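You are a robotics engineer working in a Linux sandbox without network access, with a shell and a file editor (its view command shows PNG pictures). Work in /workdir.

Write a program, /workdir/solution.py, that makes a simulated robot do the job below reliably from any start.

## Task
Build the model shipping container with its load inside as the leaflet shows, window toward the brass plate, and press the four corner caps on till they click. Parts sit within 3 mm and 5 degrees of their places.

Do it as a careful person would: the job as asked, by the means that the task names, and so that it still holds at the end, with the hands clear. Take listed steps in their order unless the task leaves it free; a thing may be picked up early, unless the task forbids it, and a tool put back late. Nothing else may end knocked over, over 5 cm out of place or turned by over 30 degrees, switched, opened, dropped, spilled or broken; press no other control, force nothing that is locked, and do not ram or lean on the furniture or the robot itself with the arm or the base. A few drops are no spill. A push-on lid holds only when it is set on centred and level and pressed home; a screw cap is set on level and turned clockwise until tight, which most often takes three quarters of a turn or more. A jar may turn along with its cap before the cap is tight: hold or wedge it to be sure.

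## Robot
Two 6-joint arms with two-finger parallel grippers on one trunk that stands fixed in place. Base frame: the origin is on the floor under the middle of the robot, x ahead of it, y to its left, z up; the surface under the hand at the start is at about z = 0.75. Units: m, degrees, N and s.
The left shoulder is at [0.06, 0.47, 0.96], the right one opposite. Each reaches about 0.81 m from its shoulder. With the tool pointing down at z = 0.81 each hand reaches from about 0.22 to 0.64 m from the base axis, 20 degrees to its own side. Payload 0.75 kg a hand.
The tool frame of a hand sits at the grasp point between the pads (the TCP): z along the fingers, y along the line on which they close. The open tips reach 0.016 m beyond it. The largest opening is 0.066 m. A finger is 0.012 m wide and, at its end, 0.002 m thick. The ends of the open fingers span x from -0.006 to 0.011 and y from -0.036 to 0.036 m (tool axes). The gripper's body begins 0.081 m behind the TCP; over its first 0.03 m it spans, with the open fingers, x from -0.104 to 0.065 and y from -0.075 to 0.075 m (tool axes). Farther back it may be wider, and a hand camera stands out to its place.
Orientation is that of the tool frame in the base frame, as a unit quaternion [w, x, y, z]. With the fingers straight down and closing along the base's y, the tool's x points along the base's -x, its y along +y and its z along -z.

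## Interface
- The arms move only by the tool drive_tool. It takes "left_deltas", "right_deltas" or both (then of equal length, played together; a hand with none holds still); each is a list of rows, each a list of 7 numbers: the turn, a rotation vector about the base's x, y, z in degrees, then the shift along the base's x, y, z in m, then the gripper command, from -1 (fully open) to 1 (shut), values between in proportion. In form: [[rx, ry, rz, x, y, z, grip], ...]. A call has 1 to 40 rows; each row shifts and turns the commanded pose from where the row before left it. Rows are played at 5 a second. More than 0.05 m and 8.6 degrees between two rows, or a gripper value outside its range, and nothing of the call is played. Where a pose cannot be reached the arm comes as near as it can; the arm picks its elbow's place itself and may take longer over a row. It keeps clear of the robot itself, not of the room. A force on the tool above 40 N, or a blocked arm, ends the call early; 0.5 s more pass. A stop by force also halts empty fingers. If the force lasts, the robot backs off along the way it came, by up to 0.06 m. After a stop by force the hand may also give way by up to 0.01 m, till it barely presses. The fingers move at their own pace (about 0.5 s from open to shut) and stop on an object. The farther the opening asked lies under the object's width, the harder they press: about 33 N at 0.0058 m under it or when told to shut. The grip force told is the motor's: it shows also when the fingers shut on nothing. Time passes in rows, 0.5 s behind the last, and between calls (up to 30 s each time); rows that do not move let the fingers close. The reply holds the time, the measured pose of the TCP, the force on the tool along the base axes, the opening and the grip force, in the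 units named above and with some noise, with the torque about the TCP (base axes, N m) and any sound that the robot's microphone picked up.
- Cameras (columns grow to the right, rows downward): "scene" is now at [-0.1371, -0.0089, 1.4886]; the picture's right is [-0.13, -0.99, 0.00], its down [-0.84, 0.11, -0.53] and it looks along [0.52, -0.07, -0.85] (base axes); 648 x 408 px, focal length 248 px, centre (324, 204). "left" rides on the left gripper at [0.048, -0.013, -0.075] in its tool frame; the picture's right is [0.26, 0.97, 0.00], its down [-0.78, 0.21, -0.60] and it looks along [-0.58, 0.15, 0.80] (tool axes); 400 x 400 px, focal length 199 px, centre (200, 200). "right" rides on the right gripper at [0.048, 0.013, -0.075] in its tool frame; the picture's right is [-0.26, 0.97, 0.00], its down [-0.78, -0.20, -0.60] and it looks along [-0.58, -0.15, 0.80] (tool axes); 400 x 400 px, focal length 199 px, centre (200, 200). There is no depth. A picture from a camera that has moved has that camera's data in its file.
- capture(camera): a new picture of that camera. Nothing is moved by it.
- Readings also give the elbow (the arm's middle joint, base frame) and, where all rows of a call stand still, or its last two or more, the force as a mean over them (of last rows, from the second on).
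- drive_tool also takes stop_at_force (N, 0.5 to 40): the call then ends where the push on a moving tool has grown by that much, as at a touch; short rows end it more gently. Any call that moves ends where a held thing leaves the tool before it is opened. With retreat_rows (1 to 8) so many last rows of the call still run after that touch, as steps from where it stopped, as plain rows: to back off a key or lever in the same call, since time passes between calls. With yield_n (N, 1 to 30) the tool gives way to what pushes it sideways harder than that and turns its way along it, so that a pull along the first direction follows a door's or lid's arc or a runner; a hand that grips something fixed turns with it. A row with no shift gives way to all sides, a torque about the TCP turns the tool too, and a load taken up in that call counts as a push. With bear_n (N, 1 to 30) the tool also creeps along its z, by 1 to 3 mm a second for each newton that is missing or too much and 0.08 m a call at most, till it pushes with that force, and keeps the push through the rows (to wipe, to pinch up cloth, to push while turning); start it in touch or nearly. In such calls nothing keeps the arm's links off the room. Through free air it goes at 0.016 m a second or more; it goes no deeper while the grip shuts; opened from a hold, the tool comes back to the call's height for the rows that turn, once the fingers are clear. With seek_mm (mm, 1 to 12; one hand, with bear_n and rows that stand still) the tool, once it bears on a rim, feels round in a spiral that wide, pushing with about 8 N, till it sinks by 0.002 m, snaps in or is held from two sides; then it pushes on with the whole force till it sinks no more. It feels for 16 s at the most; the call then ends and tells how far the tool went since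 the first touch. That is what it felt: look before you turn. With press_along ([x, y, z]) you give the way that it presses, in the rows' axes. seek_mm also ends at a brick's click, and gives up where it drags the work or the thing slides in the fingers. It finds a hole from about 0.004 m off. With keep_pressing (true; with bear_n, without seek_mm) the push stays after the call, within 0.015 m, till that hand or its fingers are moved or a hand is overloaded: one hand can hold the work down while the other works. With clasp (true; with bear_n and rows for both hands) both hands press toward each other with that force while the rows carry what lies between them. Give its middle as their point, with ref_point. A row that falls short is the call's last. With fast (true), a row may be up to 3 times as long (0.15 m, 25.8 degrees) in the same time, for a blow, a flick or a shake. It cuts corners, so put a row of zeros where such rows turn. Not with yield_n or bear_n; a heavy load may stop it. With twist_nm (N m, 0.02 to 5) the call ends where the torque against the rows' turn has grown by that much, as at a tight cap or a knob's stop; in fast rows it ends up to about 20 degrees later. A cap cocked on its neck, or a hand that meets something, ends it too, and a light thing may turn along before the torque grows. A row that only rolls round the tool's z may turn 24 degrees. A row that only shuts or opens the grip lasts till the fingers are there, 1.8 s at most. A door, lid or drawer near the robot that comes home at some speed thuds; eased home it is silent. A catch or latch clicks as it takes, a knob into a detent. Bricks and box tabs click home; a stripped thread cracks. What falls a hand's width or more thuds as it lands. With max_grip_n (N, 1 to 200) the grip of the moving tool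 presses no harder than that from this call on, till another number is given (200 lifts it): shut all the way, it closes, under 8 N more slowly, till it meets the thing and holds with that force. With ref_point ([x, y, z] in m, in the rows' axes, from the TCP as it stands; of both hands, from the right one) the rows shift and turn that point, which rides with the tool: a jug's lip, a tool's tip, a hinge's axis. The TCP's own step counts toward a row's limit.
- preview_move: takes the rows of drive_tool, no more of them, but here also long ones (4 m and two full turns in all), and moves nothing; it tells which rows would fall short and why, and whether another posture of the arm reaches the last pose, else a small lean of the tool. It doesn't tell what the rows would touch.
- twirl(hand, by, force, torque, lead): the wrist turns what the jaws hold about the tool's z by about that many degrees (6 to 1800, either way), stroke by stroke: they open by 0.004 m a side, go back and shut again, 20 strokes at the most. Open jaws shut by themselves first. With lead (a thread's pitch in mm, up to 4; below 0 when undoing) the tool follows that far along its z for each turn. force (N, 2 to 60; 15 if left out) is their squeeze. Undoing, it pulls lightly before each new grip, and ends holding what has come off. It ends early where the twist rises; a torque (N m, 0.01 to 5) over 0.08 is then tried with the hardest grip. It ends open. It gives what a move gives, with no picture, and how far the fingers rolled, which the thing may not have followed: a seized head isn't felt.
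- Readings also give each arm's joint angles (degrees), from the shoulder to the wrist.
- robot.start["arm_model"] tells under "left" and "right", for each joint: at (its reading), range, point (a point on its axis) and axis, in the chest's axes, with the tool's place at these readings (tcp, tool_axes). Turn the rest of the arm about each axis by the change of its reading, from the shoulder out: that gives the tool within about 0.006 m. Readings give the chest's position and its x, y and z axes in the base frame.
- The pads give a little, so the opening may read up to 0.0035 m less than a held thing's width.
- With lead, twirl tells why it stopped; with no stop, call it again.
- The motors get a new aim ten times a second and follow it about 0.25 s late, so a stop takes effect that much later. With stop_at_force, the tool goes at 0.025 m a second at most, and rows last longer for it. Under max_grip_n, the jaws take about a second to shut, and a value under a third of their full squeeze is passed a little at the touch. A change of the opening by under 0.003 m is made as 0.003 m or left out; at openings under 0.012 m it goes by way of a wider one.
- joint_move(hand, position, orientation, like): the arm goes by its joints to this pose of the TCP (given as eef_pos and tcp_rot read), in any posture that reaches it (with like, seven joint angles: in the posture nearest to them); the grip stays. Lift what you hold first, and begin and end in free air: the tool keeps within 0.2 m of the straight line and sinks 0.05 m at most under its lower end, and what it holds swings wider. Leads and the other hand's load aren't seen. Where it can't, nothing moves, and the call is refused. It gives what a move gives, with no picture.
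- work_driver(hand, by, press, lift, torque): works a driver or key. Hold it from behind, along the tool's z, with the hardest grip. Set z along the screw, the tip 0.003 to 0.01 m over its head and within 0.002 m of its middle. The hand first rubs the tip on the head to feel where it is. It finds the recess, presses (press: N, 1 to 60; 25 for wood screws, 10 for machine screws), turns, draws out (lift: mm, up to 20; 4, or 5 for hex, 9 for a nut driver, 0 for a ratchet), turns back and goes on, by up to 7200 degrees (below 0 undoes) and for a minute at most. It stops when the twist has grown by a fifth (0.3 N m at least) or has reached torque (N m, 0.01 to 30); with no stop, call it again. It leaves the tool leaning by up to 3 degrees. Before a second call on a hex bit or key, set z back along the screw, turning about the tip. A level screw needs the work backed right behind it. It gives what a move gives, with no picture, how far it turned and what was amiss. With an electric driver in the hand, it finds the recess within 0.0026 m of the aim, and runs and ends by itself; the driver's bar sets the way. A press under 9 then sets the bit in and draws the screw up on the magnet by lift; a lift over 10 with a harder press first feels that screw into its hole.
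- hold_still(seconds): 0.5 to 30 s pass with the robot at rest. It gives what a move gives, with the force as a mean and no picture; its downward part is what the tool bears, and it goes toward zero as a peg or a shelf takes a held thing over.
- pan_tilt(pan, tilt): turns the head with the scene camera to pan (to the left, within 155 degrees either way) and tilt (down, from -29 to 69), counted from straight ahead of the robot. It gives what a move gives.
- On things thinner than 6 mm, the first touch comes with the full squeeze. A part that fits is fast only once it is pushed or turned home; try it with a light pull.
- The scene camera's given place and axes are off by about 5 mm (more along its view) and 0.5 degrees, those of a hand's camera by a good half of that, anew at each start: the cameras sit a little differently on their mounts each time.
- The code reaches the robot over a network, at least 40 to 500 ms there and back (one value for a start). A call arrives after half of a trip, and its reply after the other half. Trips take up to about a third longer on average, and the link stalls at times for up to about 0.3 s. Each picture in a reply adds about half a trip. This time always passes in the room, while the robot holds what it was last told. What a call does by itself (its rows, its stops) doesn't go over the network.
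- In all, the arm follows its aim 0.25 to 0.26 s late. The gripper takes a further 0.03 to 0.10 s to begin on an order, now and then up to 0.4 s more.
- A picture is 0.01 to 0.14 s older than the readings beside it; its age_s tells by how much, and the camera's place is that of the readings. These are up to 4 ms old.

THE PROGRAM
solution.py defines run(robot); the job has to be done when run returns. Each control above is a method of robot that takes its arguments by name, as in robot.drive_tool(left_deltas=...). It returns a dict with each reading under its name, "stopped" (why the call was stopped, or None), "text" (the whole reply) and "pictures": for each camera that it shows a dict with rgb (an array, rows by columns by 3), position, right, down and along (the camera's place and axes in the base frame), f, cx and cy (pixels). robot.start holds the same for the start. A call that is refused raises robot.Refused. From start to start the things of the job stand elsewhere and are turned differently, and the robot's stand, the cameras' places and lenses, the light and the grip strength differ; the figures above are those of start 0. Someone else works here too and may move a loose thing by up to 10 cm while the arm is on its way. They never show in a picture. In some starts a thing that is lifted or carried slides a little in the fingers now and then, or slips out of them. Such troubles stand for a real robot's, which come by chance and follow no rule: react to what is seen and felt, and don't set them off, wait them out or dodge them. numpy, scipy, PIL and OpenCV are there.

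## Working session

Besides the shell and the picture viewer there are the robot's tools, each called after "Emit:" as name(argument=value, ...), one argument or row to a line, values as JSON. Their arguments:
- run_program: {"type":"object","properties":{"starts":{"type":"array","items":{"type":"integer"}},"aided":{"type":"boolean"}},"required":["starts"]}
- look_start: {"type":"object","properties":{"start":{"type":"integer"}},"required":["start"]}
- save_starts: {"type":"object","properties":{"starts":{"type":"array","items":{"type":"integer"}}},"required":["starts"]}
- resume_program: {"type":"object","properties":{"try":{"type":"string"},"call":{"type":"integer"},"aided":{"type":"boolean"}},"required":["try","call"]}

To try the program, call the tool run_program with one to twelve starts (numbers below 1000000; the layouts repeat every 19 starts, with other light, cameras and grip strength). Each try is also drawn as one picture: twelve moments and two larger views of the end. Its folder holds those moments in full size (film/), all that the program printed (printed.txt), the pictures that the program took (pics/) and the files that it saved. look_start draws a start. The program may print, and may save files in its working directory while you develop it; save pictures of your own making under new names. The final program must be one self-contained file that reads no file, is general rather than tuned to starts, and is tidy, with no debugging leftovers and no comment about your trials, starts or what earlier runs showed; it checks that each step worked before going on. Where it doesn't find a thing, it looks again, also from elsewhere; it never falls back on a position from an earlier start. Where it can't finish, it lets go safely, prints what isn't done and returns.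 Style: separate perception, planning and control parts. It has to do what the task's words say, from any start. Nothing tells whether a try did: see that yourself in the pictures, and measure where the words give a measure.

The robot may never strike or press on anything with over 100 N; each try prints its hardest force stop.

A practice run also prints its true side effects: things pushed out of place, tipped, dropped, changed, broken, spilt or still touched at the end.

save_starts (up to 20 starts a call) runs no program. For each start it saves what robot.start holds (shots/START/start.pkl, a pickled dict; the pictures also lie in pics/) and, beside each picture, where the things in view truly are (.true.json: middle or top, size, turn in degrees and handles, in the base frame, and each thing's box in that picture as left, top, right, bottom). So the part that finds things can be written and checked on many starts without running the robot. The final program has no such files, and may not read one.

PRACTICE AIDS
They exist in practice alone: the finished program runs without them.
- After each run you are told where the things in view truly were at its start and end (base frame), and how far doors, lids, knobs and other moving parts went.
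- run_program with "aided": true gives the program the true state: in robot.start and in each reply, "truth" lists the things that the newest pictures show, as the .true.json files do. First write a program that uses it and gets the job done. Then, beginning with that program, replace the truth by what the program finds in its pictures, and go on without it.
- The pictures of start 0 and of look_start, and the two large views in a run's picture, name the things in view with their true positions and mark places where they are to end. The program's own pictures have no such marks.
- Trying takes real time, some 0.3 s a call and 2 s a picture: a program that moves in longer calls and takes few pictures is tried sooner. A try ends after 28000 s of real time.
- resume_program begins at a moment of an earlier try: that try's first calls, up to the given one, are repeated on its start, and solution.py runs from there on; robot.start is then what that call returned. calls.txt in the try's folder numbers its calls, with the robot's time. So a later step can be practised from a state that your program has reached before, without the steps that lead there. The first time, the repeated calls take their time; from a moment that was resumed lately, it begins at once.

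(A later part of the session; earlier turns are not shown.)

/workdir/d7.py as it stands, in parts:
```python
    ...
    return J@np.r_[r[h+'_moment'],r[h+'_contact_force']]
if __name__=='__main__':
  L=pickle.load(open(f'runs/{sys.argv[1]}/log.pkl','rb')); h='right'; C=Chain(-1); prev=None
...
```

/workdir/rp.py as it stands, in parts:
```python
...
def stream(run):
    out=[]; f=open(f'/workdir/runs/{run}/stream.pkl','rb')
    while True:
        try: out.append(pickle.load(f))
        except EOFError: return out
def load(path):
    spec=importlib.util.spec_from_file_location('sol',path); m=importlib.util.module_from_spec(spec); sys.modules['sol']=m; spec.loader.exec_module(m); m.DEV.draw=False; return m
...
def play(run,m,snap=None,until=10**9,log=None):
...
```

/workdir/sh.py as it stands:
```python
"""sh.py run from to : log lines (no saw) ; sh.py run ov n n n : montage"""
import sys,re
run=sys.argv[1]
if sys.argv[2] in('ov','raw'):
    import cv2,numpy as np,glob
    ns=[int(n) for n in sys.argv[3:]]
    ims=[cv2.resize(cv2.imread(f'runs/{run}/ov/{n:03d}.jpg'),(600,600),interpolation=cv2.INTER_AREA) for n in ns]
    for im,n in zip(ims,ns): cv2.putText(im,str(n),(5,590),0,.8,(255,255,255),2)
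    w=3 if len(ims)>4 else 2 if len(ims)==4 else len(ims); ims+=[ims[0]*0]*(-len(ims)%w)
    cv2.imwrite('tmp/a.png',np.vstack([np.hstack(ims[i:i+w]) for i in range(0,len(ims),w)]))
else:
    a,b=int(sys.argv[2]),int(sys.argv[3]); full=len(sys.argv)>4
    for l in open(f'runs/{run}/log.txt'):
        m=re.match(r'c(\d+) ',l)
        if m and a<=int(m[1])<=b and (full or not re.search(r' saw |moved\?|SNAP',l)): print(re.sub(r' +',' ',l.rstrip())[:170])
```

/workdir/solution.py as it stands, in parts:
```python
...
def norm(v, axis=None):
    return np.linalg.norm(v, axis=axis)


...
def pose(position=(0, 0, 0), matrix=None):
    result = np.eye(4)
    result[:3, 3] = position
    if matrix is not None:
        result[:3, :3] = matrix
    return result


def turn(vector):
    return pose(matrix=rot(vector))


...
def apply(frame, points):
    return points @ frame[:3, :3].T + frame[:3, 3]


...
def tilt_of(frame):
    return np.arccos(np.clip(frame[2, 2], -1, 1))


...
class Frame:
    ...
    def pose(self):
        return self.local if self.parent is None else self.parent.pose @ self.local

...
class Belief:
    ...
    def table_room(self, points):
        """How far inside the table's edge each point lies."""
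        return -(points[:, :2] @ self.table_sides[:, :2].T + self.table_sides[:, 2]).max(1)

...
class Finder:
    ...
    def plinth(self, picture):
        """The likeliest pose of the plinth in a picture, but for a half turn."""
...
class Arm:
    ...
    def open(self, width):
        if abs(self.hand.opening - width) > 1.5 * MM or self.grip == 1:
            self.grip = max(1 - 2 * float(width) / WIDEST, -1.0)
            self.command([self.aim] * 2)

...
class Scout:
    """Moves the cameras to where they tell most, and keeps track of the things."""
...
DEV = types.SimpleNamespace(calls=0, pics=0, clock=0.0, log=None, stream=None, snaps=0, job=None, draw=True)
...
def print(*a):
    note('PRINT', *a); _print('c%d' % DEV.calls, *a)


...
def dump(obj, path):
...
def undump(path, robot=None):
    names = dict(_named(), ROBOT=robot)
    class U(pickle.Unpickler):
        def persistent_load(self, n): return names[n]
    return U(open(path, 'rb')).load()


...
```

View /workdir/tmp/a.png

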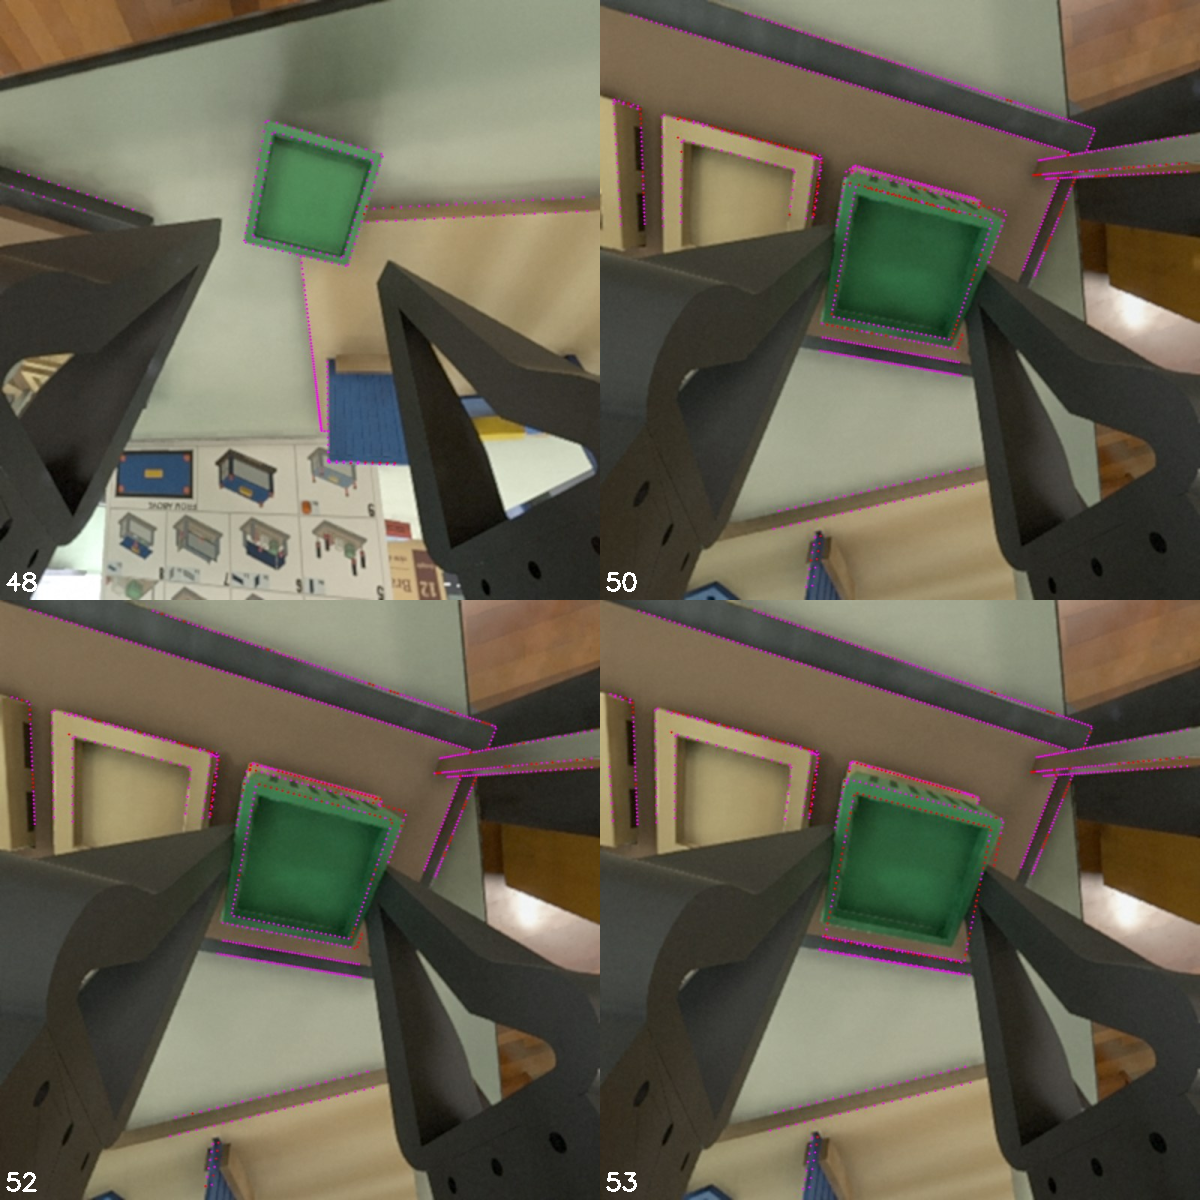

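```bash
cd /workdir; python3 sh.py 017_start8 165 205 f | grep -v "saw l plint"; for s in 3 5 6 12 14 15 16 17 18; do echo $s $(grep -oE "bin\*:[0-9.]+" runs/017_start$s/log.txt | cut -d: -f2 | paste -sd' '); done; python3 - <<'EOF'
import cv2, numpy as np
def crop(run,n,box):
    im=cv2.imread(f'runs/{run}/ov/{n:03d}.jpg'); x,y=box; return cv2.resize(im[y:y+300,x:x+300],None,fx=2,fy=2,interpolation=cv2.INTER_CUBIC)
cv2.imwrite('tmp/a.png',np.vstack([np.hstack([crop('017_start7',n,(270,200)) for n in (49,52,53)]),np.hstack([crop('017_start8',n,(270,200)) for n in (43,44,46)])]))
EOF
```

```text
c165 p42 t365 settled 5 [-0.8 0.47 0.11 1.3 0.97 0.79]
c166 p43 t365 moved? bin 0.820 0.944
c166 p43 t365 saw l bin*:0.94/184 1
c172 p43 t375 settled 5 [-0.69 0.23 0.16 1.72 1.85 -0.32]
c173 p44 t375 moved? bin 0.883 0.971
c173 p44 t375 saw l bin*:0.90/181 1
c179 p44 t386 settled 5 [-1.12 0.8 -0. 1.05 0.29 0.72]
c180 p44 t388 dip bin [-1.22 0.94 0.17 1.13 0.56 -0.08]
c181 p44 t390 dip bin [-1.27 1.05 0.12 0.97 0.1 -0.09]
c181 p44 t390 miss bin 0 [0. 0. 0. 0. 0. 0.]
c188 p44 t402 settled 5 [-1.63 1.45 -0.35 -0.03 -0.02 -0.09]
c189 p45 t402 moved? bin 0.897 0.992
c189 p45 t402 saw l bin*:0.94/184 1
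c195 p45 t413 settled 5 [-0.63 1.06 -0.18 0.07 -1.07 0.56]
c196 p46 t413 moved? bin 0.888 1.001
c196 p46 t413 saw l bin*:0.93/180 1
c202 p46 t424 settled 5 [-0.73 0.51 0.1 1.08 -0.7 1.85]
c203 p46 t425 REPLY drive_tool stopped in row 7 (left hand): the held thing left the tool; the commanded pose is now the measured one heard: crash | stopped in row 7 (lef
c205 p46 t428 PRINT Trouble: the left arm was stopped (stopped in row 7 (left hand): the held thing left the tool; the commanded pose is now the measured one).
3 0.88 0.90 0.88 0.88 0.91 0.88
5 0.90 0.91 0.91 0.97 0.96
6 0.99 0.99 0.89 0.89
12 0.90 0.91 0.90 0.98 0.98
14 0.93 0.93 1.00 0.99
15 0.95 0.93 0.93 0.92 0.85
16 0.93 0.90 0.90 0.89 0.89
17 0.86 0.86 0.86 0.94 0.93
18 0.90 0.93 0.97 0.96 0.96
```

View /workdir/tmp/a.png

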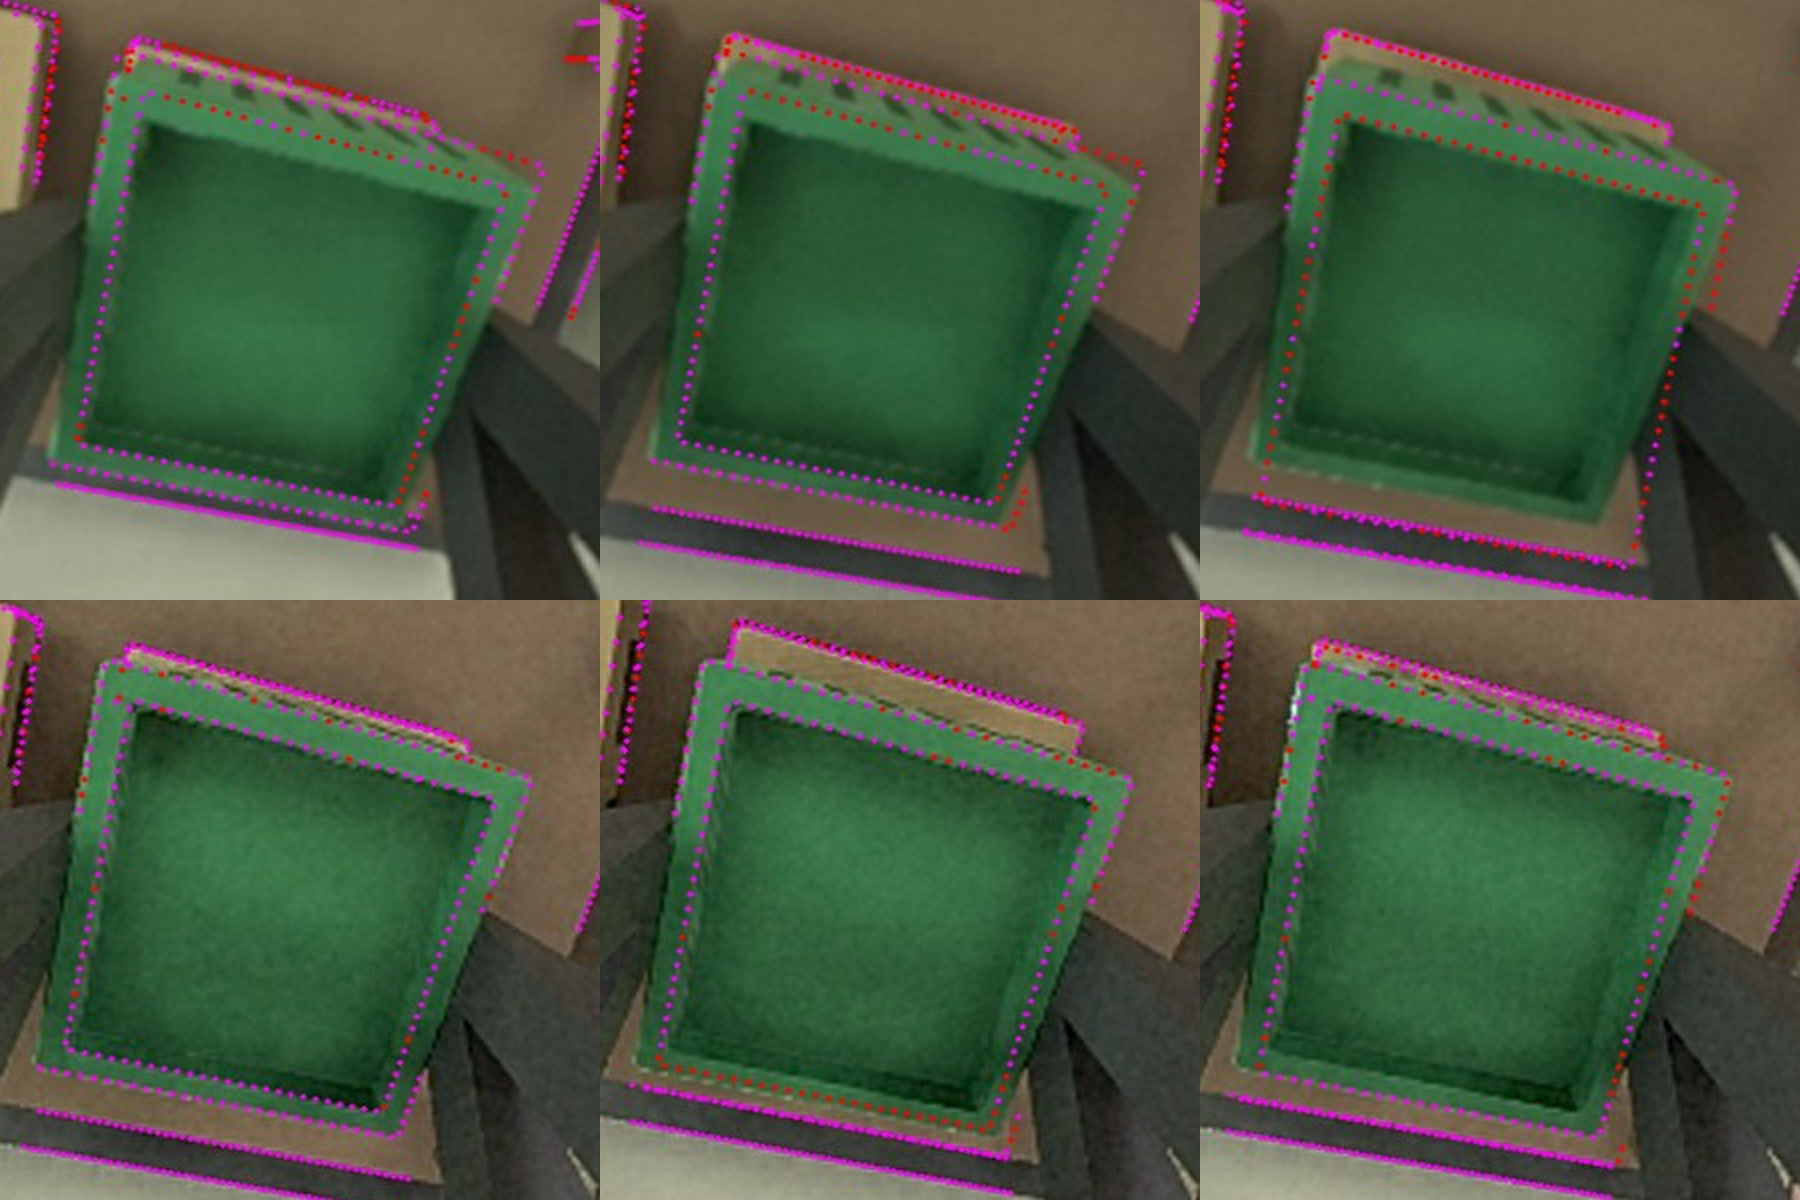

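```bash
cd /workdir; cat > g2.py <<'EOF'
"""replay a run, keep belief + picture at every watch / confirm for offline tests"""
from rp import *
run=sys.argv[1]; m=load(f'runs/{run}/solution.py'); S={s[0]:s for s in stream(run)}; m.print=lambda *a:None
NAMES={'plinth':'model plinth','pallet':'model pallet','bin':'model fruit bin','marble block':'model marble block','drum':'model drum','post':'corner post','long wall':'long ribbed wall','short wall':'short ribbed wall','door':'door panel','window':'window panel','roof':'container roof','cap':'corner cap'}
def true(th):
    c=[t for t in S[m.DEV.calls][4] or [] if t['name']==NAMES[th.kind.name]]
    return min(c,key=lambda t:np.linalg.norm(t['centre']-th.middle),default=None)
_w=m.Scout.watch; out=[]
def watch(self,thing,hand):
    r=_w(self,thing,hand); t=true(thing); p=true(self.plinth)
    if t:
        off=(self.plinth.middle-p['centre']) if p else np.zeros(3); off[2]=0
        out.append((m.DEV.calls,m.DEV.pics,thing.kind.name,hand is thing.parent,(thing.middle-t['centre']-off)*1000,m.tilt_of(thing.pose)/m.DEG,t['tilt'],r,m.tilt_of(thing.local@m.turn(m.Y*np.pi))/m.DEG))
    return r
m.Scout.watch=watch
try: play(run,m)
except Exception as e: print('exc',e)
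pickle.dump(out,open(f'tmp/w_{run}.pkl','wb'))
EOF
time (echo 1 3 5 6 7 8 12 14 15 16 17 18 | tr ' ' '\n' | xargs -P2 -I{} python3 g2.py 017_start{}); python3 - <<'EOF'
import pickle,numpy as np,collections
np.set_printoptions(suppress=True,precision=1,linewidth=200)
by=collections.defaultdict(list)
for s in (1,3,5,6,7,8,12,14,15,16,17,18):
    bad=[]
    for c,p,k,own,e,te,tt,ok,lean in pickle.load(open(f'tmp/w_017_start{s}.pkl','rb')):
        te=min(te,180-te); tt=min(tt,180-tt)
        good=np.abs(e).max()<2.2 and abs(te-tt)<2
        by[k].append(good)
        if not good: bad.append('p%d %s%s e%s t%.0f/%d l%.0f'%(p,k[:4],'' if own else '(o)',e,te,tt,lean))
    print(s,len(bad),' | '.join(bad[:7]))
print({k:(sum(v),len(v)) for k,v in by.items()})
EOF
```

```text
exc the plinth is not to be made out
exc the plinth is not to be made out
exc the plinth is not to be made out
1 2 p43 pall(o) e[ 0.4 -2.6  2.4] t5/0 l6 | p57 pall(o) e[ 7.9 -2.7 12.1] t20/0 l31
3 30 p52 pall e[-0.4 -2.3 -0.7] t0/1 l28 | p54 pall e[ 0.3 -2.2 -0.7] t1/0 l28 | p78 drum e[-0.9 -1.1 -0.4] t2/0 l2 | p125 wind e[0.5 2.6 1.8] t4/5 l6 | p126 wind e[0.4 2.6 2.5] t4/4 l6 | p127 wind e[0.5 1.8 2.8] t4/4 l6 | p128 wind e[1.  1.9 2.7] t3/3 l6
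5 6 p58 drum e[ 2.1  2.3 -0.2] t2/1 l51 | p59 drum e[ 1.9  3.  -0.8] t0/2 l51 | p60 drum e[ 1.7  3.4 -0.8] t1/2 l52 | p69 post e[-0.5 -2.4 -1.8] t1/1 l7 | p70 post e[-0.  -2.6 -1.4] t0/1 l7 | p80 post e[ 1.3  2.4 -0.2] t0/1 l1
6 0 
7 11 p49 bin e[-0.5 -0.2  0.6] t2/5 l16 | p50 bin e[ 0.1 -0.5  0.3] t1/7 l16 | p51 bin e[-0.  -0.5  1. ] t1/7 l15 | p52 bin e[-0.  -0.9  0.1] t2/7 l15 | p53 bin e[3.4 5.7 8.9] t19/7 l36 | p118 drum e[-7.   0.8 -0.6] t2/24 l39 | p119 drum e[-7.4  0.4 -0.8] t1/23 l39
8 32 p42 bin e[0.6 0.4 1.7] t3/0 l17 | p44 bin e[1.1 1.5 1.8] t4/2 l20 | p46 bin e[0.2 3.2 2.5] t10/1 l25 | p84 bin(o) e[0.4 2.5 0.6] t5/0 l5 | p85 bin e[1.6 4.8 2.4] t12/5 l18 | p98 bin(o) e[-0.2  1.1  1.7] t3/0 l3 | p118 bin(o) e[-0.   0.7  1.2] t2/0 l3
12 0 
14 7 p112 wind e[-6.4 -1.3 -0.5] t1/1 l6 | p120 door e[ 0.  -3.1 -0.5] t1/1 l43 | p121 door(o) e[ 0.4 -2.8  0.2] t0/0 l42 | p122 door e[-0.  -3.3  0.4] t0/0 l42 | p123 door(o) e[ 0.1 -3.1  0.5] t0/0 l42 | p124 door e[ 0.4 -2.9  0.6] t0/0 l42 | p125 door(o) e[ 0.5 -2.8  0.7] t0/0 l42
15 0 
16 6 p110 post e[-2.4 -5.  -1.2] t0/4 l27 | p111 post e[-1.   1.3 -6.1] t0/4 l28 | p112 post e[-0.9  1.3 -5.4] t0/3 l28 | p129 wind e[-2.6  0.8  0.4] t1/0 l1 | p133 wind e[ 0.7 -0.7 -2.5] t1/0 l1 | p134 wind(o) e[ 0.9 -0.8 -2.5] t0/0 l1
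17 2 p103 door e[-2.7 -0.5 10.6] t2/0 l1 | p105 door e[-0.3 -0.7  8.5] t5/1 l5
18 3 p92 long e[-1.6  4.1 -2.1] t0/1 l0 | p107 door(o) e[-0.5  0.9 -7.9] t0/0 l0 | p108 door e[-0.3  0.8 -7.8] t1/1 l1
{'pallet': (np.int64(112), 116), 'bin': (np.int64(217), 252), 'marble block': (np.int64(27), 27), 'drum': (np.int64(29), 41), 'post': (np.int64(72), 78), 'short wall': (np.int64(30), 30), 'long wall': (np.int64(29), 30), 'window': (np.int64(29), 60), 'door': (np.int64(20), 30)}
real	6m13.846s
user	11m13.608s
sys	0m7.246s
```

```bash
cd /workdir; python3 sh.py 017_start1 96 175 | cut -c1-130 | grep -v "found\|settled" | head -40; python3 sh.py 017_start1 255 300 | cut -c1-150| grep -v "found" | head -40; python3 - <<'EOF'
from rp import *
S=stream('017_start1')
for c,ctl,kw,r,t in S:
    if 105<=c<=111 and 'left_eef_pos' in r: print(c,ctl,len(kw.get('left_deltas',[])),np.array(r['left_eef_pos'])*1000,r['left_contact_force'],r['left_gripper_width'],r['left_finger_force'])
    if t and 100<c<330:
        o=[(x['centre'],x['tilt']) for x in t if 'pallet' in x['name']]
        if c in (104,113,115,117,119,121,290,295,298): print(c,o)
EOF
```

```text
c98 p29 t205 slide 4.019 []
c98 p29 t205 plan pallet left 1.364 [0.353 0.246 0.77 ] True
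c107 p30 t223 shut 49.000
c109 p30 t231 REPLY drive_tool stopped in row 25 (left hand): the held thing left the tool; the commanded pose is now the measured
c110 p30 t232 PRINT Trouble: the left arm was stopped (stopped in row 25 (left hand): the held thing left the tool; the commanded 
c121 p34 t259 plan pallet left 1.412 [0.405 0.359 0.77 ] True
c129 p35 t275 shut 49.000
c153 p38 t322 dip pallet [-0.42 -1.03 -0.08 3.67 -2.25 7.82]
c154 p38 t324 dip pallet [-0.35 -1.05 -0.1 3.95 -2.29 7.43]
c154 p38 t324 miss pallet 0 [0. 0. 0. 0. 0. 0.]
c259 p51 t515 settled 5 [-0.22 -0.7 0.01 3.35 0.37 4.9 ]
c267 p53 t528 settled 5 [-0.39 -0.72 0.1 3.65 0.53 5.94]
c275 p55 t540 settled 5 [-0.22 -0.67 0.06 4.36 0.56 5.63]
c276 p55 t542 dip pallet [-0.37 -0.9 0.09 5.23 0.06 7.65]
c277 p55 t544 dip pallet [-0.23 -0.68 0.13 5.39 -0. 7.45]
c277 p55 t544 miss pallet 5 [ 0. 0. 0.021 -0.113 -0.016 -0. ]
c284 p55 t558 settled 5 [-0.34 -0.74 0.13 3.48 0.36 4.62]
c288 p57 t564 REPLY drive_tool stopped in row 10 (left hand): the force on the tool passed its limit at 42 N (the readings are from after the stop); t
c290 p57 t567 REPLY drive_tool stopped in row 6 (left hand): the force on the tool passed its limit at 41 N (the readings are from after the stop); th
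c291 p57 t568 PRINT Trouble: the left arm was stopped (stopped in row 6 (left hand): the force on the tool passed its limit at 41 N (the readings are 
c294 p58 t579 plan pallet left 2.376 [0.37 0.5 1.05] True
c296 p58 t587 REPLY drive_tool None heard: thud, thud, thud, thud
104 [([0.404, 0.358, 0.77], 0), ([0.352, 0.245, 0.77], 0), ([0.451, -0.215, 0.768], 18)]
105 drive_tool 10 [354.9 245.2 792.3] [-0.2, -1.3, -0.5] 0.0661 0.1
106 drive_tool 5 [353.3 246.7 788.6] [-0.5, 0.1, -0.5] 0.0661 0.0
107 drive_tool 3 [353.4 246.4 788.7] [-0.4, 1.0, 0.3] 0.049 32.5
108 drive_tool 10 [353.6 246.  812.1] [-0.1, -0.2, -1.2] 0.049 32.7
109 drive_tool 25 [350.8 -47.1 818. ] [-0.6, -0.5, -1.1] 0.0 19.8
110 joint_move 0 [350.5 -46.1 817.1] [-1.7, 4.1, -1.3] 0.0 19.3
111 drive_tool 30 [ 359.1  500.6 1049.8] [0.5, -0.1, -0.9] 0.0 20.0
113 [([0.404, 0.358, 0.77], 0), ([0.349, -0.048, 0.776], 0), ([0.451, -0.215, 0.768], 18)]
115 [([0.404, 0.358, 0.77], 0), ([0.349, -0.048, 0.776], 0), ([0.451, -0.215, 0.768], 18)]
117 [([0.404, 0.358, 0.77], 0), ([0.349, -0.048, 0.776], 0), ([0.451, -0.215, 0.768], 18)]
119 [([0.404, 0.358, 0.77], 0), ([0.349, -0.048, 0.776], 0), ([0.451, -0.215, 0.768], 18)]
121 [([0.404, 0.358, 0.77], 0), ([0.349, -0.048, 0.776], 0), ([0.451, -0.215, 0.768], 18)]
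290 [([0.366, -0.073, 0.816], 28), ([0.359, -0.067, 0.8], 31), ([0.449, -0.217, 0.769], 20)]
295 [([0.363, 0.498, 1.045], 67), ([0.346, 0.5, 1.038], 70), ([0.449, -0.217, 0.769], 20)]
298 [([0.632, 0.449, 0.008], 0), ([-0.133, 1.106, 0.008], 180), ([0.449, -0.217, 0.769], 20)]
```

View /workdir/runs/017_start1/film.png

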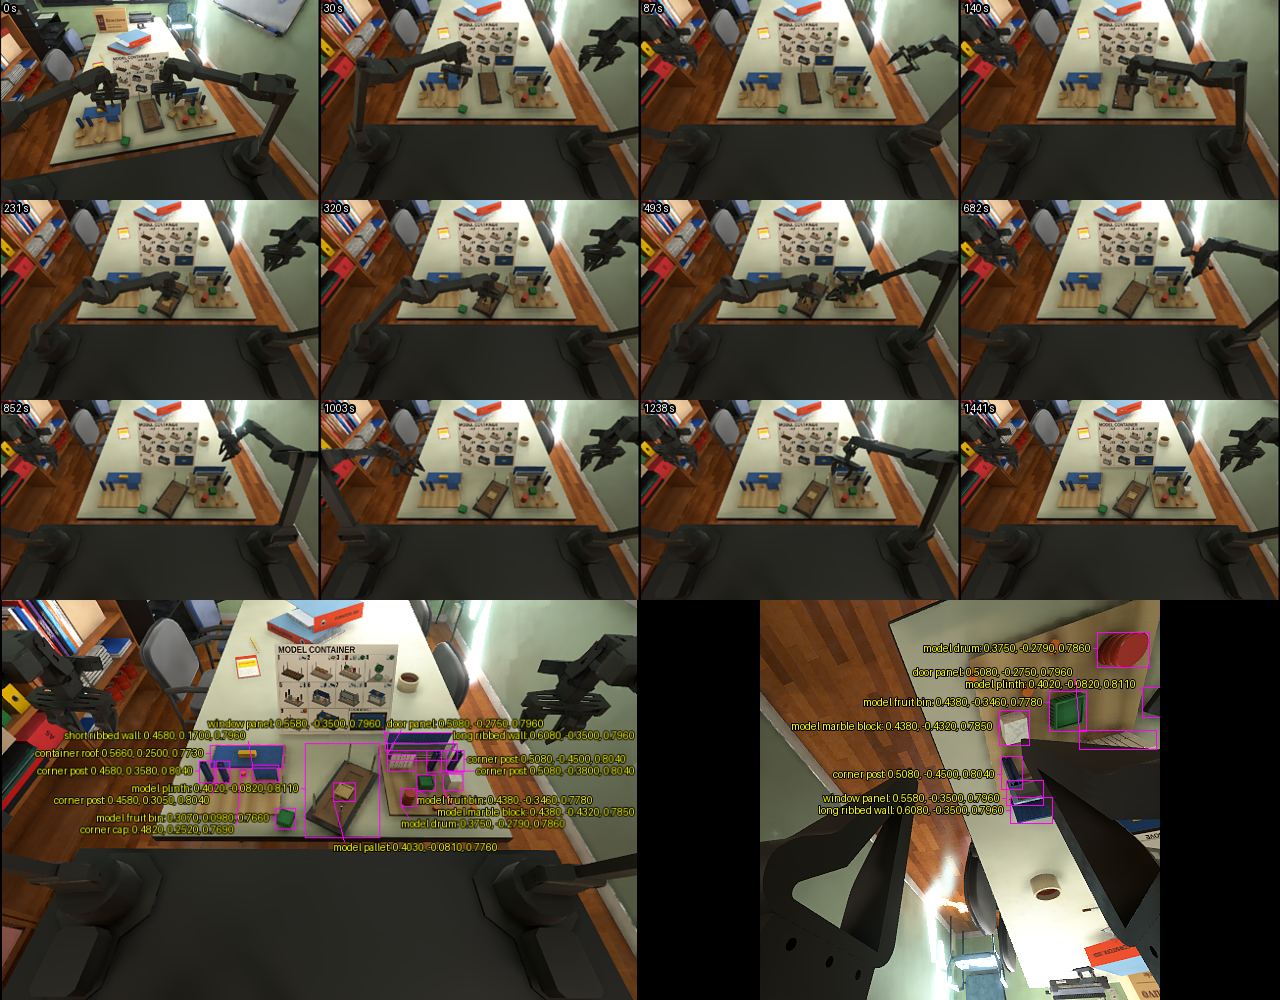

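```bash
cd /workdir; cat > tr.py <<'EOF'
"""tr.py run from to [name] : readings and truth"""
from rp import *
S=stream(sys.argv[1]); a,b=int(sys.argv[2]),int(sys.argv[3]); hand=sys.argv[4]; name=sys.argv[5] if len(sys.argv)>5 else None; last=None
for c,ctl,kw,r,t in S:
    if a<=c<=b:
        if 'left_eef_pos' in r: print(c,'t%.1f'%r['clock'],ctl[:5],len(kw.get(hand+'_deltas',[])),(np.array(r[hand+'_eef_pos'])*1000).round(1),r[hand+'_contact_force'],r[hand+'_gripper_width'],r[hand+'_finger_force'],(r['stopped'] or '')[:60])
        elif name and t:
            o=[(x['centre'],x['yaw'],x['tilt']) for x in t if name in x['name']]; print(c,'   ',[x for x in o if x not in (last or [])]); last=(last or [])+o
EOF
python3 tr.py 017_start12 330 348 right post; python3 sh.py 017_start12 325 345 | grep plan;  python3 sh.py 017_start16 135 200 | grep "plan\|found"; python3 tr.py 017_start16 147 156 right pallet;  python3 tr.py 017_start16 187 196 right pallet
```

```text
330 t705.1 drive 2 [ 357.7 -155.1  853.2] [-0.2, -0.6, -0.5] 0.0241 0.0 
331 t707.8 drive 10 [ 357.1 -155.1  892.9] [0.0, -0.6, 0.2] 0.0241 0.0 
332     [([0.373, 0.086, 0.815], -163.0, 0), ([0.533, -0.455, 0.804], -84.0, 0), ([0.29, 0.062, 0.815], -163.0, 0), ([0.355, -0.155, 0.815], -73.0, 0)]
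333 t713.5 drive 22 [ 536.1 -455.2  881.5] [0.0, -0.3, -1.1] 0.0241 0.1 
334 t714.8 drive 2 [ 536.2 -455.2  881.6] [0.0, 0.2, -1.0] 0.0323 0.1 
335     []
336 t717.8 drive 10 [ 537.1 -455.2  845.1] [0.5, 0.0, -0.2] 0.0323 0.1 
337 t719.5 drive 5 [ 536.7 -455.   843.7] [-1.5, 0.1, 0.5] 0.0323 0.1 
338 t721.4 drive 5 [ 536.6 -455.1  842.5] [0.3, 0.1, -0.3] 0.0323 0.1 
339 t722.8 drive 3 [ 536.7 -455.1  842.5] [0.8, 0.3, 0.1] 0.0172 30.3 
340 t725.5 drive 10 [ 536.9 -455.   865.8] [0.7, 0.1, -0.6] 0.0172 30.0 
341 t728.2 drive 20 [ 536.5 -440.6  968.3] [-2.5, 0.2, -1.7] 0.0 22.3 stopped in row 8 (right hand): the held thing left the tool;
342 t729.1 joint 0 [ 536.5 -440.6  968.4] [-0.2, -0.1, -0.3] 0.0 22.6 
343 t732.2 drive 12 [ 359.4 -499.5 1050. ] [-0.2, -0.2, -0.2] 0.0 22.6 
344 t738.4 drive 0 [ 359.7 -499.7 1050.3] [0.2, 0.7, 0.5] 0.0 22.7 
345     [([0.586, -0.526, 0.759], 71.0, 90)]
346 t740.1 drive 2 [ 359.7 -499.7 1050.3] [0.1, -0.1, -0.8] 0.03 0.1 
347 t746.2 drive 0 [ 359.7 -499.7 1050.3] [0.2, 0.0, 0.6] 0.03 0.0 
348 t749.2 drive 11 [ 354.9 -490.7  926.8] [-1.7, 0.1, -1.0] 0.03 0.1 
c332 p72 t708 plan post right 0.019 [ 0.53 -0.46 0.8 ] True
c142 p39 t305 plan pallet right 0.989 [ 0.463 -0.21 0.77 ] True
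c163 p44 t360 found pallet 0.627 0.274 [ 0.347 -0.367 0.771]
c163 p44 t360 found pallet 0.613 0.246 [ 0.35 -0.326 0.768]
c163 p44 t360 found pallet 0.607 0.331 [ 0.343 -0.388 0.769]
c163 p44 t360 found pallet 0.603 0.240 [ 0.35 -0.342 0.766]
c172 p48 t384 found pallet 0.599 0.270 [0.457 0.214 0.767]
c172 p48 t384 found pallet 0.597 0.347 [0.458 0.203 0.767]
c172 p48 t384 found pallet 0.558 0.099 [0.394 0.306 0.772]
c172 p48 t384 found pallet 0.557 0.147 [0.328 0.315 0.769]
c181 p52 t409 found pallet 0.984 0.908 [ 0.47 -0.166 0.771]
c181 p52 t409 plan pallet right 0.928 [ 0.47 -0.166 0.77 ] True
147 t322.1 drive 9 [ 467.9 -210.4  792.4] [-2.4, -1.6, -0.4] 0.0642 0.1 
148 t323.7 drive 5 [ 468.9 -210.   787.3] [2.3, 1.4, -1.4] 0.0642 0.1 
149 t325.1 drive 3 [ 468.8 -209.9  787.2] [2.5, 2.3, 0.4] 0.049 32.9 
150 t327.8 drive 10 [ 467.8 -209.6  809.8] [2.2, 2.1, -0.3] 0.049 32.7 
151 t331.6 drive 29 [ 475.4 -145.8  915.2] [0.7, 0.5, 0.4] 0.0 24.2 stopped in row 13 (right hand): the held thing left the tool
152 t332.4 joint 0 [ 475.  -146.1  915.2] [1.7, 0.3, -0.6] 0.0 24.9 
153 t336.7 drive 18 [ 359.3 -501.  1049.9] [0.7, -0.7, 0.0] 0.0 25.4 
154 t340.8 drive 0 [ 359.2 -500.8 1049.9] [-0.2, -0.9, -0.2] 0.0 24.7 
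155     [([0.333, -0.034, 0.776], 76.0, 0), ([0.396, -0.049, 0.776], -104.0, 0), ([0.472, -0.165, 0.771], 12.0, 2)]
156 t342.6 drive 2 [ 359.2 -500.8 1050. ] [0.8, -0.5, -1.8] 0.03 0.1 
187 t424.6 drive 5 [ 474.3 -164.4  788.2] [-4.3, -2.7, 0.9] 0.0638 0.1 
188 t426.2 drive 5 [ 474.5 -164.4  788.2] [-4.2, -2.6, 0.0] 0.0638 0.1 
189 t427.6 drive 3 [ 473.9 -163.7  788. ] [-1.7, -0.7, 0.3] 0.049 33.0 
190 t430.3 drive 10 [ 474.4 -163.3  811.1] [1.8, 1.8, -0.1] 0.049 33.0 
191 t433.0 drive 25 [ 474.1 -161.5  912.4] [1.1, 0.3, -0.2] 0.0 25.8 stopped in row 7 (right hand): the held thing left the tool;
192 t433.9 joint 0 [ 474.  -161.6  912.4] [2.5, 1.4, 0.6] 0.0 25.4 
193 t438.1 drive 18 [ 360.5 -501.7 1049.4] [0.6, -0.7, 0.3] 0.0 25.8 
194 t442.2 drive 0 [ 360.5 -501.5 1049.3] [1.2, 0.2, -0.1] 0.0 25.4 
195     [([0.333, -0.034, 0.776], 76.0, 0), ([0.396, -0.049, 0.776], -104.0, 0), ([0.471, -0.163, 0.771], 13.0, 2)]
196 t443.9 drive 2 [ 360.4 -501.4 1049.3] [0.1, -0.3, 0.8] 0.03 0.1 
```

```bash
cd /workdir; python3 sh.py 017_start5 345 372 ; python3 tr.py 017_start5 350 360 right post; python3 sh.py 017_start16 430 470; python3 tr.py 017_start16 434 444 right post
```

```text
c345 p80 t832 lower post 0 [ 0.145 -0.127 0.172 0.366 0.496 -0.239]
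c348 p81 t836 seat post [-0.23 0.1 0.97 0.26 0.33 -0.29] -0.233
c348 p81 t836 === FILL post [0.113 0.043 0.023] plinth [ 0.351 -0.072 -0.327]
c348 p81 t836 plan post right 0.301 [ 0.48 -0.54 0.8 ] True
c352 p82 t848 settled 1 [-0.035 -0.167 -0.077 -0.523 0.284 0.123]
c356 p82 t856 settled 2 [ 0.23 0.53 0.15 -0.34 -0.37 1.18]
c357 p82 t858 shut 23.800
c359 p82 t862 PRINT Trouble: the fingers missed the post.
c361 p83 t867 plan post right 0.324 [ 0.47 -0.54 0.8 ] True
c363 p84 t873 settled 0 [ 0.325 0.156 0.38 0.638 -0.349 -0.156]
c365 p84 t879 settled 1 [-0.158 0.271 -0.054 0.233 0.773 -0.124]
c366 p84 t881 shut 23.800
c368 p84 t885 PRINT Trouble: the fingers missed the post.
c370 p85 t890 plan post right 0.324 [ 0.47 -0.54 0.8 ] True
c372 p86 t897 settled 0 [ 0.07 -0.07 -0.41 -1.6 0.2 0.39]
350 t844.5 drive 2 [ 472.3 -550.7  882.8] [-0.2, 0.3, -0.1] 0.0313 0.2 
351     [([0.258, 0.001, 0.815], 161.0, 0), ([0.467, -0.551, 0.804], -89.0, 0), ([0.229, -0.08, 0.815], 161.0, 0), ([0.442, -0.155, 0.815], -19.0, 0)]
352 t847.5 drive 7 [ 467.9 -550.4  882.8] [1.4, -0.5, -0.2] 0.0313 0.1 
353 t850.4 drive 10 [ 467.  -550.7  846. ] [-2.1, 0.5, -0.3] 0.0313 0.0 
354 t852.3 drive 5 [ 467.4 -549.3  843.1] [-2.4, 0.1, -1.0] 0.0313 0.0 
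355 t854.3 drive 5 [ 468.2 -549.9  843.5] [0.3, -0.7, -0.3] 0.0313 0.0 
356 t856.1 drive 5 [ 467.7 -550.4  841. ] [0.6, 0.6, 0.0] 0.0313 0.2 
357 t857.9 drive 3 [ 467.9 -549.9  841.1] [-0.4, -0.2, -0.5] 0.0238 30.9 
358 t859.4 drive 2 [ 468.  -550.8  841.4] [-0.4, -0.6, -0.1] 0.0317 0.1 
359 t862.3 drive 10 [ 468.9 -552.2  881.8] [0.7, 0.1, -0.9] 0.0317 0.1 
360 t867.3 drive 20 [ 314.3 -178.3  986.3] [1.3, 0.8, 0.5] 0.0317 0.1 
c431 p102 t919 plan post right 1.354 [ 0.51 -0.32 0.81] True
c433 p103 t921 plan post right 1.429 [ 0.5 -0.32 0.81] True
c435 p104 t928 plan post right 1.309 [ 0.51 -0.32 0.81] True
c438 p105 t937 settled 1 [-0.55 0.44 0.07 -0.59 -0.71 1.33]
c440 p105 t941 settled 1 [-0.163 0.291 0.221 0.213 0.065 -0.539]
c441 p105 t942 shut 23.900
c443 p105 t946 PRINT Trouble: the fingers missed the post.
c445 p106 t950 plan post right 1.310 [ 0.5 -0.32 0.81] True
c449 p107 t958 settled 1 [-0.18 -0.21 0.03 -0.02 -0.05 1.39]
c452 p107 t964 settled 2 [ 0.118 -0.255 0.025 -0.29 -0.036 0.393]
c453 p107 t966 shut 23.600
c455 p107 t970 PRINT Trouble: the fingers missed the post.
c457 p108 t973 plan post right 1.394 [ 0.5 -0.32 0.81] True
c459 p109 t978 settled 0 [-1.01 -0.02 -1.94 -0.75 0.71 0.4 ]
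c461 p109 t982 settled 1 [ 0.04 0.24 0.074 -0.144 -0.214 0.11 ]
c462 p109 t984 shut 17.100
c468 p110 t997 settled 3 [-0.083 0.046 -0.152 0.088 -0.197 0.776]
434 t928.0 drive 27 [ 501.1 -322.2  882.2] [0.8, 0.9, 0.1] 0.0319 0.1 
435     [([0.297, 0.02, 0.815], 166.0, 0), ([0.494, -0.117, 0.815], -14.0, 0), ([0.276, -0.063, 0.815], 167.0, 0), ([0.508, -0.322, 0.804], -92.0, 0)]
436 t934.6 drive 27 [ 509.4 -323.2  883.3] [-0.6, -0.2, -0.2] 0.0319 0.1 
437     []
438 t936.7 drive 5 [ 506.9 -322.1  882.7] [-1.2, -0.2, 0.1] 0.0319 0.1 
439 t939.1 drive 9 [ 506.  -322.6  848.5] [1.5, 0.4, -0.9] 0.0319 0.1 
440 t940.8 drive 5 [ 505.3 -322.8  844.1] [-0.9, 0.7, -0.3] 0.0319 0.0 
441 t942.2 drive 3 [ 505.6 -322.9  844.3] [0.9, 0.5, -0.4] 0.0239 33.1 
442 t943.5 drive 2 [ 505.7 -322.5  844.5] [1.1, -0.2, -0.9] 0.0319 0.1 
443 t946.1 drive 10 [ 505.3 -322.6  882.8] [1.5, 0.7, -1.0] 0.0319 0.1 
444 t950.1 drive 16 [ 358.9 -145.7  990.7] [-1.0, -0.9, -0.8] 0.0319 0.2 
```

```bash
cd /workdir; cat > g3.py <<'EOF'
"""top view of the belief in the last snapshot of some runs"""
from rp import *; import glob
def top(m,job,size=600):
    im=np.full((size*2//3+40,size*3//2,3),235,np.uint8); k=size*1.5/1.36
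    P=lambda p:(int((0.64-p[1])*k),int((0.76-p[0])*k))
    B=job.belief
    g=np.mgrid[.1:.76:.004,-.72:.64:.004,0:1].reshape(3,-1).T
    for p in g[B.table_room(g)<0]: cv2.circle(im,P(p),2,(190,190,190),-1)
    for t in sorted(B.things+B.fixtures,key=lambda t:(m.apply(t.pose,t.shape.corners)[:,2].max() if getattr(t,'kind',None) is not m.PLINTH else 0)):
        c=m.apply(t.pose,t.shape.corners); name=getattr(getattr(t,'kind',None),'name','')
        col={'board':(150,200,230),'plinth':(90,90,110),'cap':(0,120,255),'bin':(0,160,0),'drum':(0,0,200),'post':(160,60,0),'':(60,110,160)}.get(name,(200,150,100))
        h=cv2.convexHull(np.int32([P(p) for p in c])); cv2.fillConvexPoly(im,h,col); cv2.polylines(im,[h],True,(0,0,0),1)
        if name and m.tilt_of(t.pose)>.1: cv2.arrowedLine(im,P(t.middle),P(t.middle+.035*t.pose[:3,2]),(255,0,255),1); cv2.putText(im,'%d'%(m.tilt_of(t.pose)/m.DEG),P(t.middle+(.012,0,0)),0,.45,(0,0,0))
    for y in (.47,-.47): cv2.circle(im,P((.12,y)),5,(0,0,0),-1)
    return im
if __name__=='__main__':
  ims=[]
  for run in sys.argv[1:]:
    m=load(f'runs/{run}/solution.py'); job=m.undump(sorted(glob.glob(f'runs/{run}/snap/*'))[-1])[0]
    ims.append(top(m,job)); cv2.putText(ims[-1],run,(5,20),0,.6,(0,0,0))
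    print(run,[(t.kind.name,(t.middle*1000).round(),round(m.tilt_of(t.pose)/m.DEG)) for t in job.belief.things if t.parent is None and (t.kind.name=='cap' or m.tilt_of(t.pose)>.1)])
  ims+=[ims[0]*0]*(len(ims)%2); cv2.imwrite('tmp/a.png',np.vstack([np.hstack(ims[i:i+2]) for i in range(0,len(ims),2)]))
EOF
python3 g3.py 017_start3 017_start6 017_start14 017_start15 017_start16 017_start18
```

```text
017_start3 [('cap', array([ 300., -393.,  769.]), 0), ('cap', array([ 260., -549.,  758.]), 90)]
017_start6 [('cap', array([ 195., -304.,  764.]), 100), ('cap', array([ 177., -213.,  764.]), 114)]
017_start14 [('cap', array([463., 351., 769.]), 0), ('cap', array([ 363., -396.,  759.]), 90), ('cap', array([ 413., -416.,  757.]), 180)]
017_start15 [('bin', array([305., 135., 776.]), 156), ('cap', array([435., 238., 769.]), 0), ('cap', array([ 360., -358.,  769.]), 0), ('cap', array([ 313., -298.,  758.]), 90), ('cap', array([ 426., -495.,  758.]), 90)]
017_start16 [('cap', array([ 330., -451.,  758.]), 90)]
017_start18 [('cap', array([ 271., -378.,  761.]), 76)]
```

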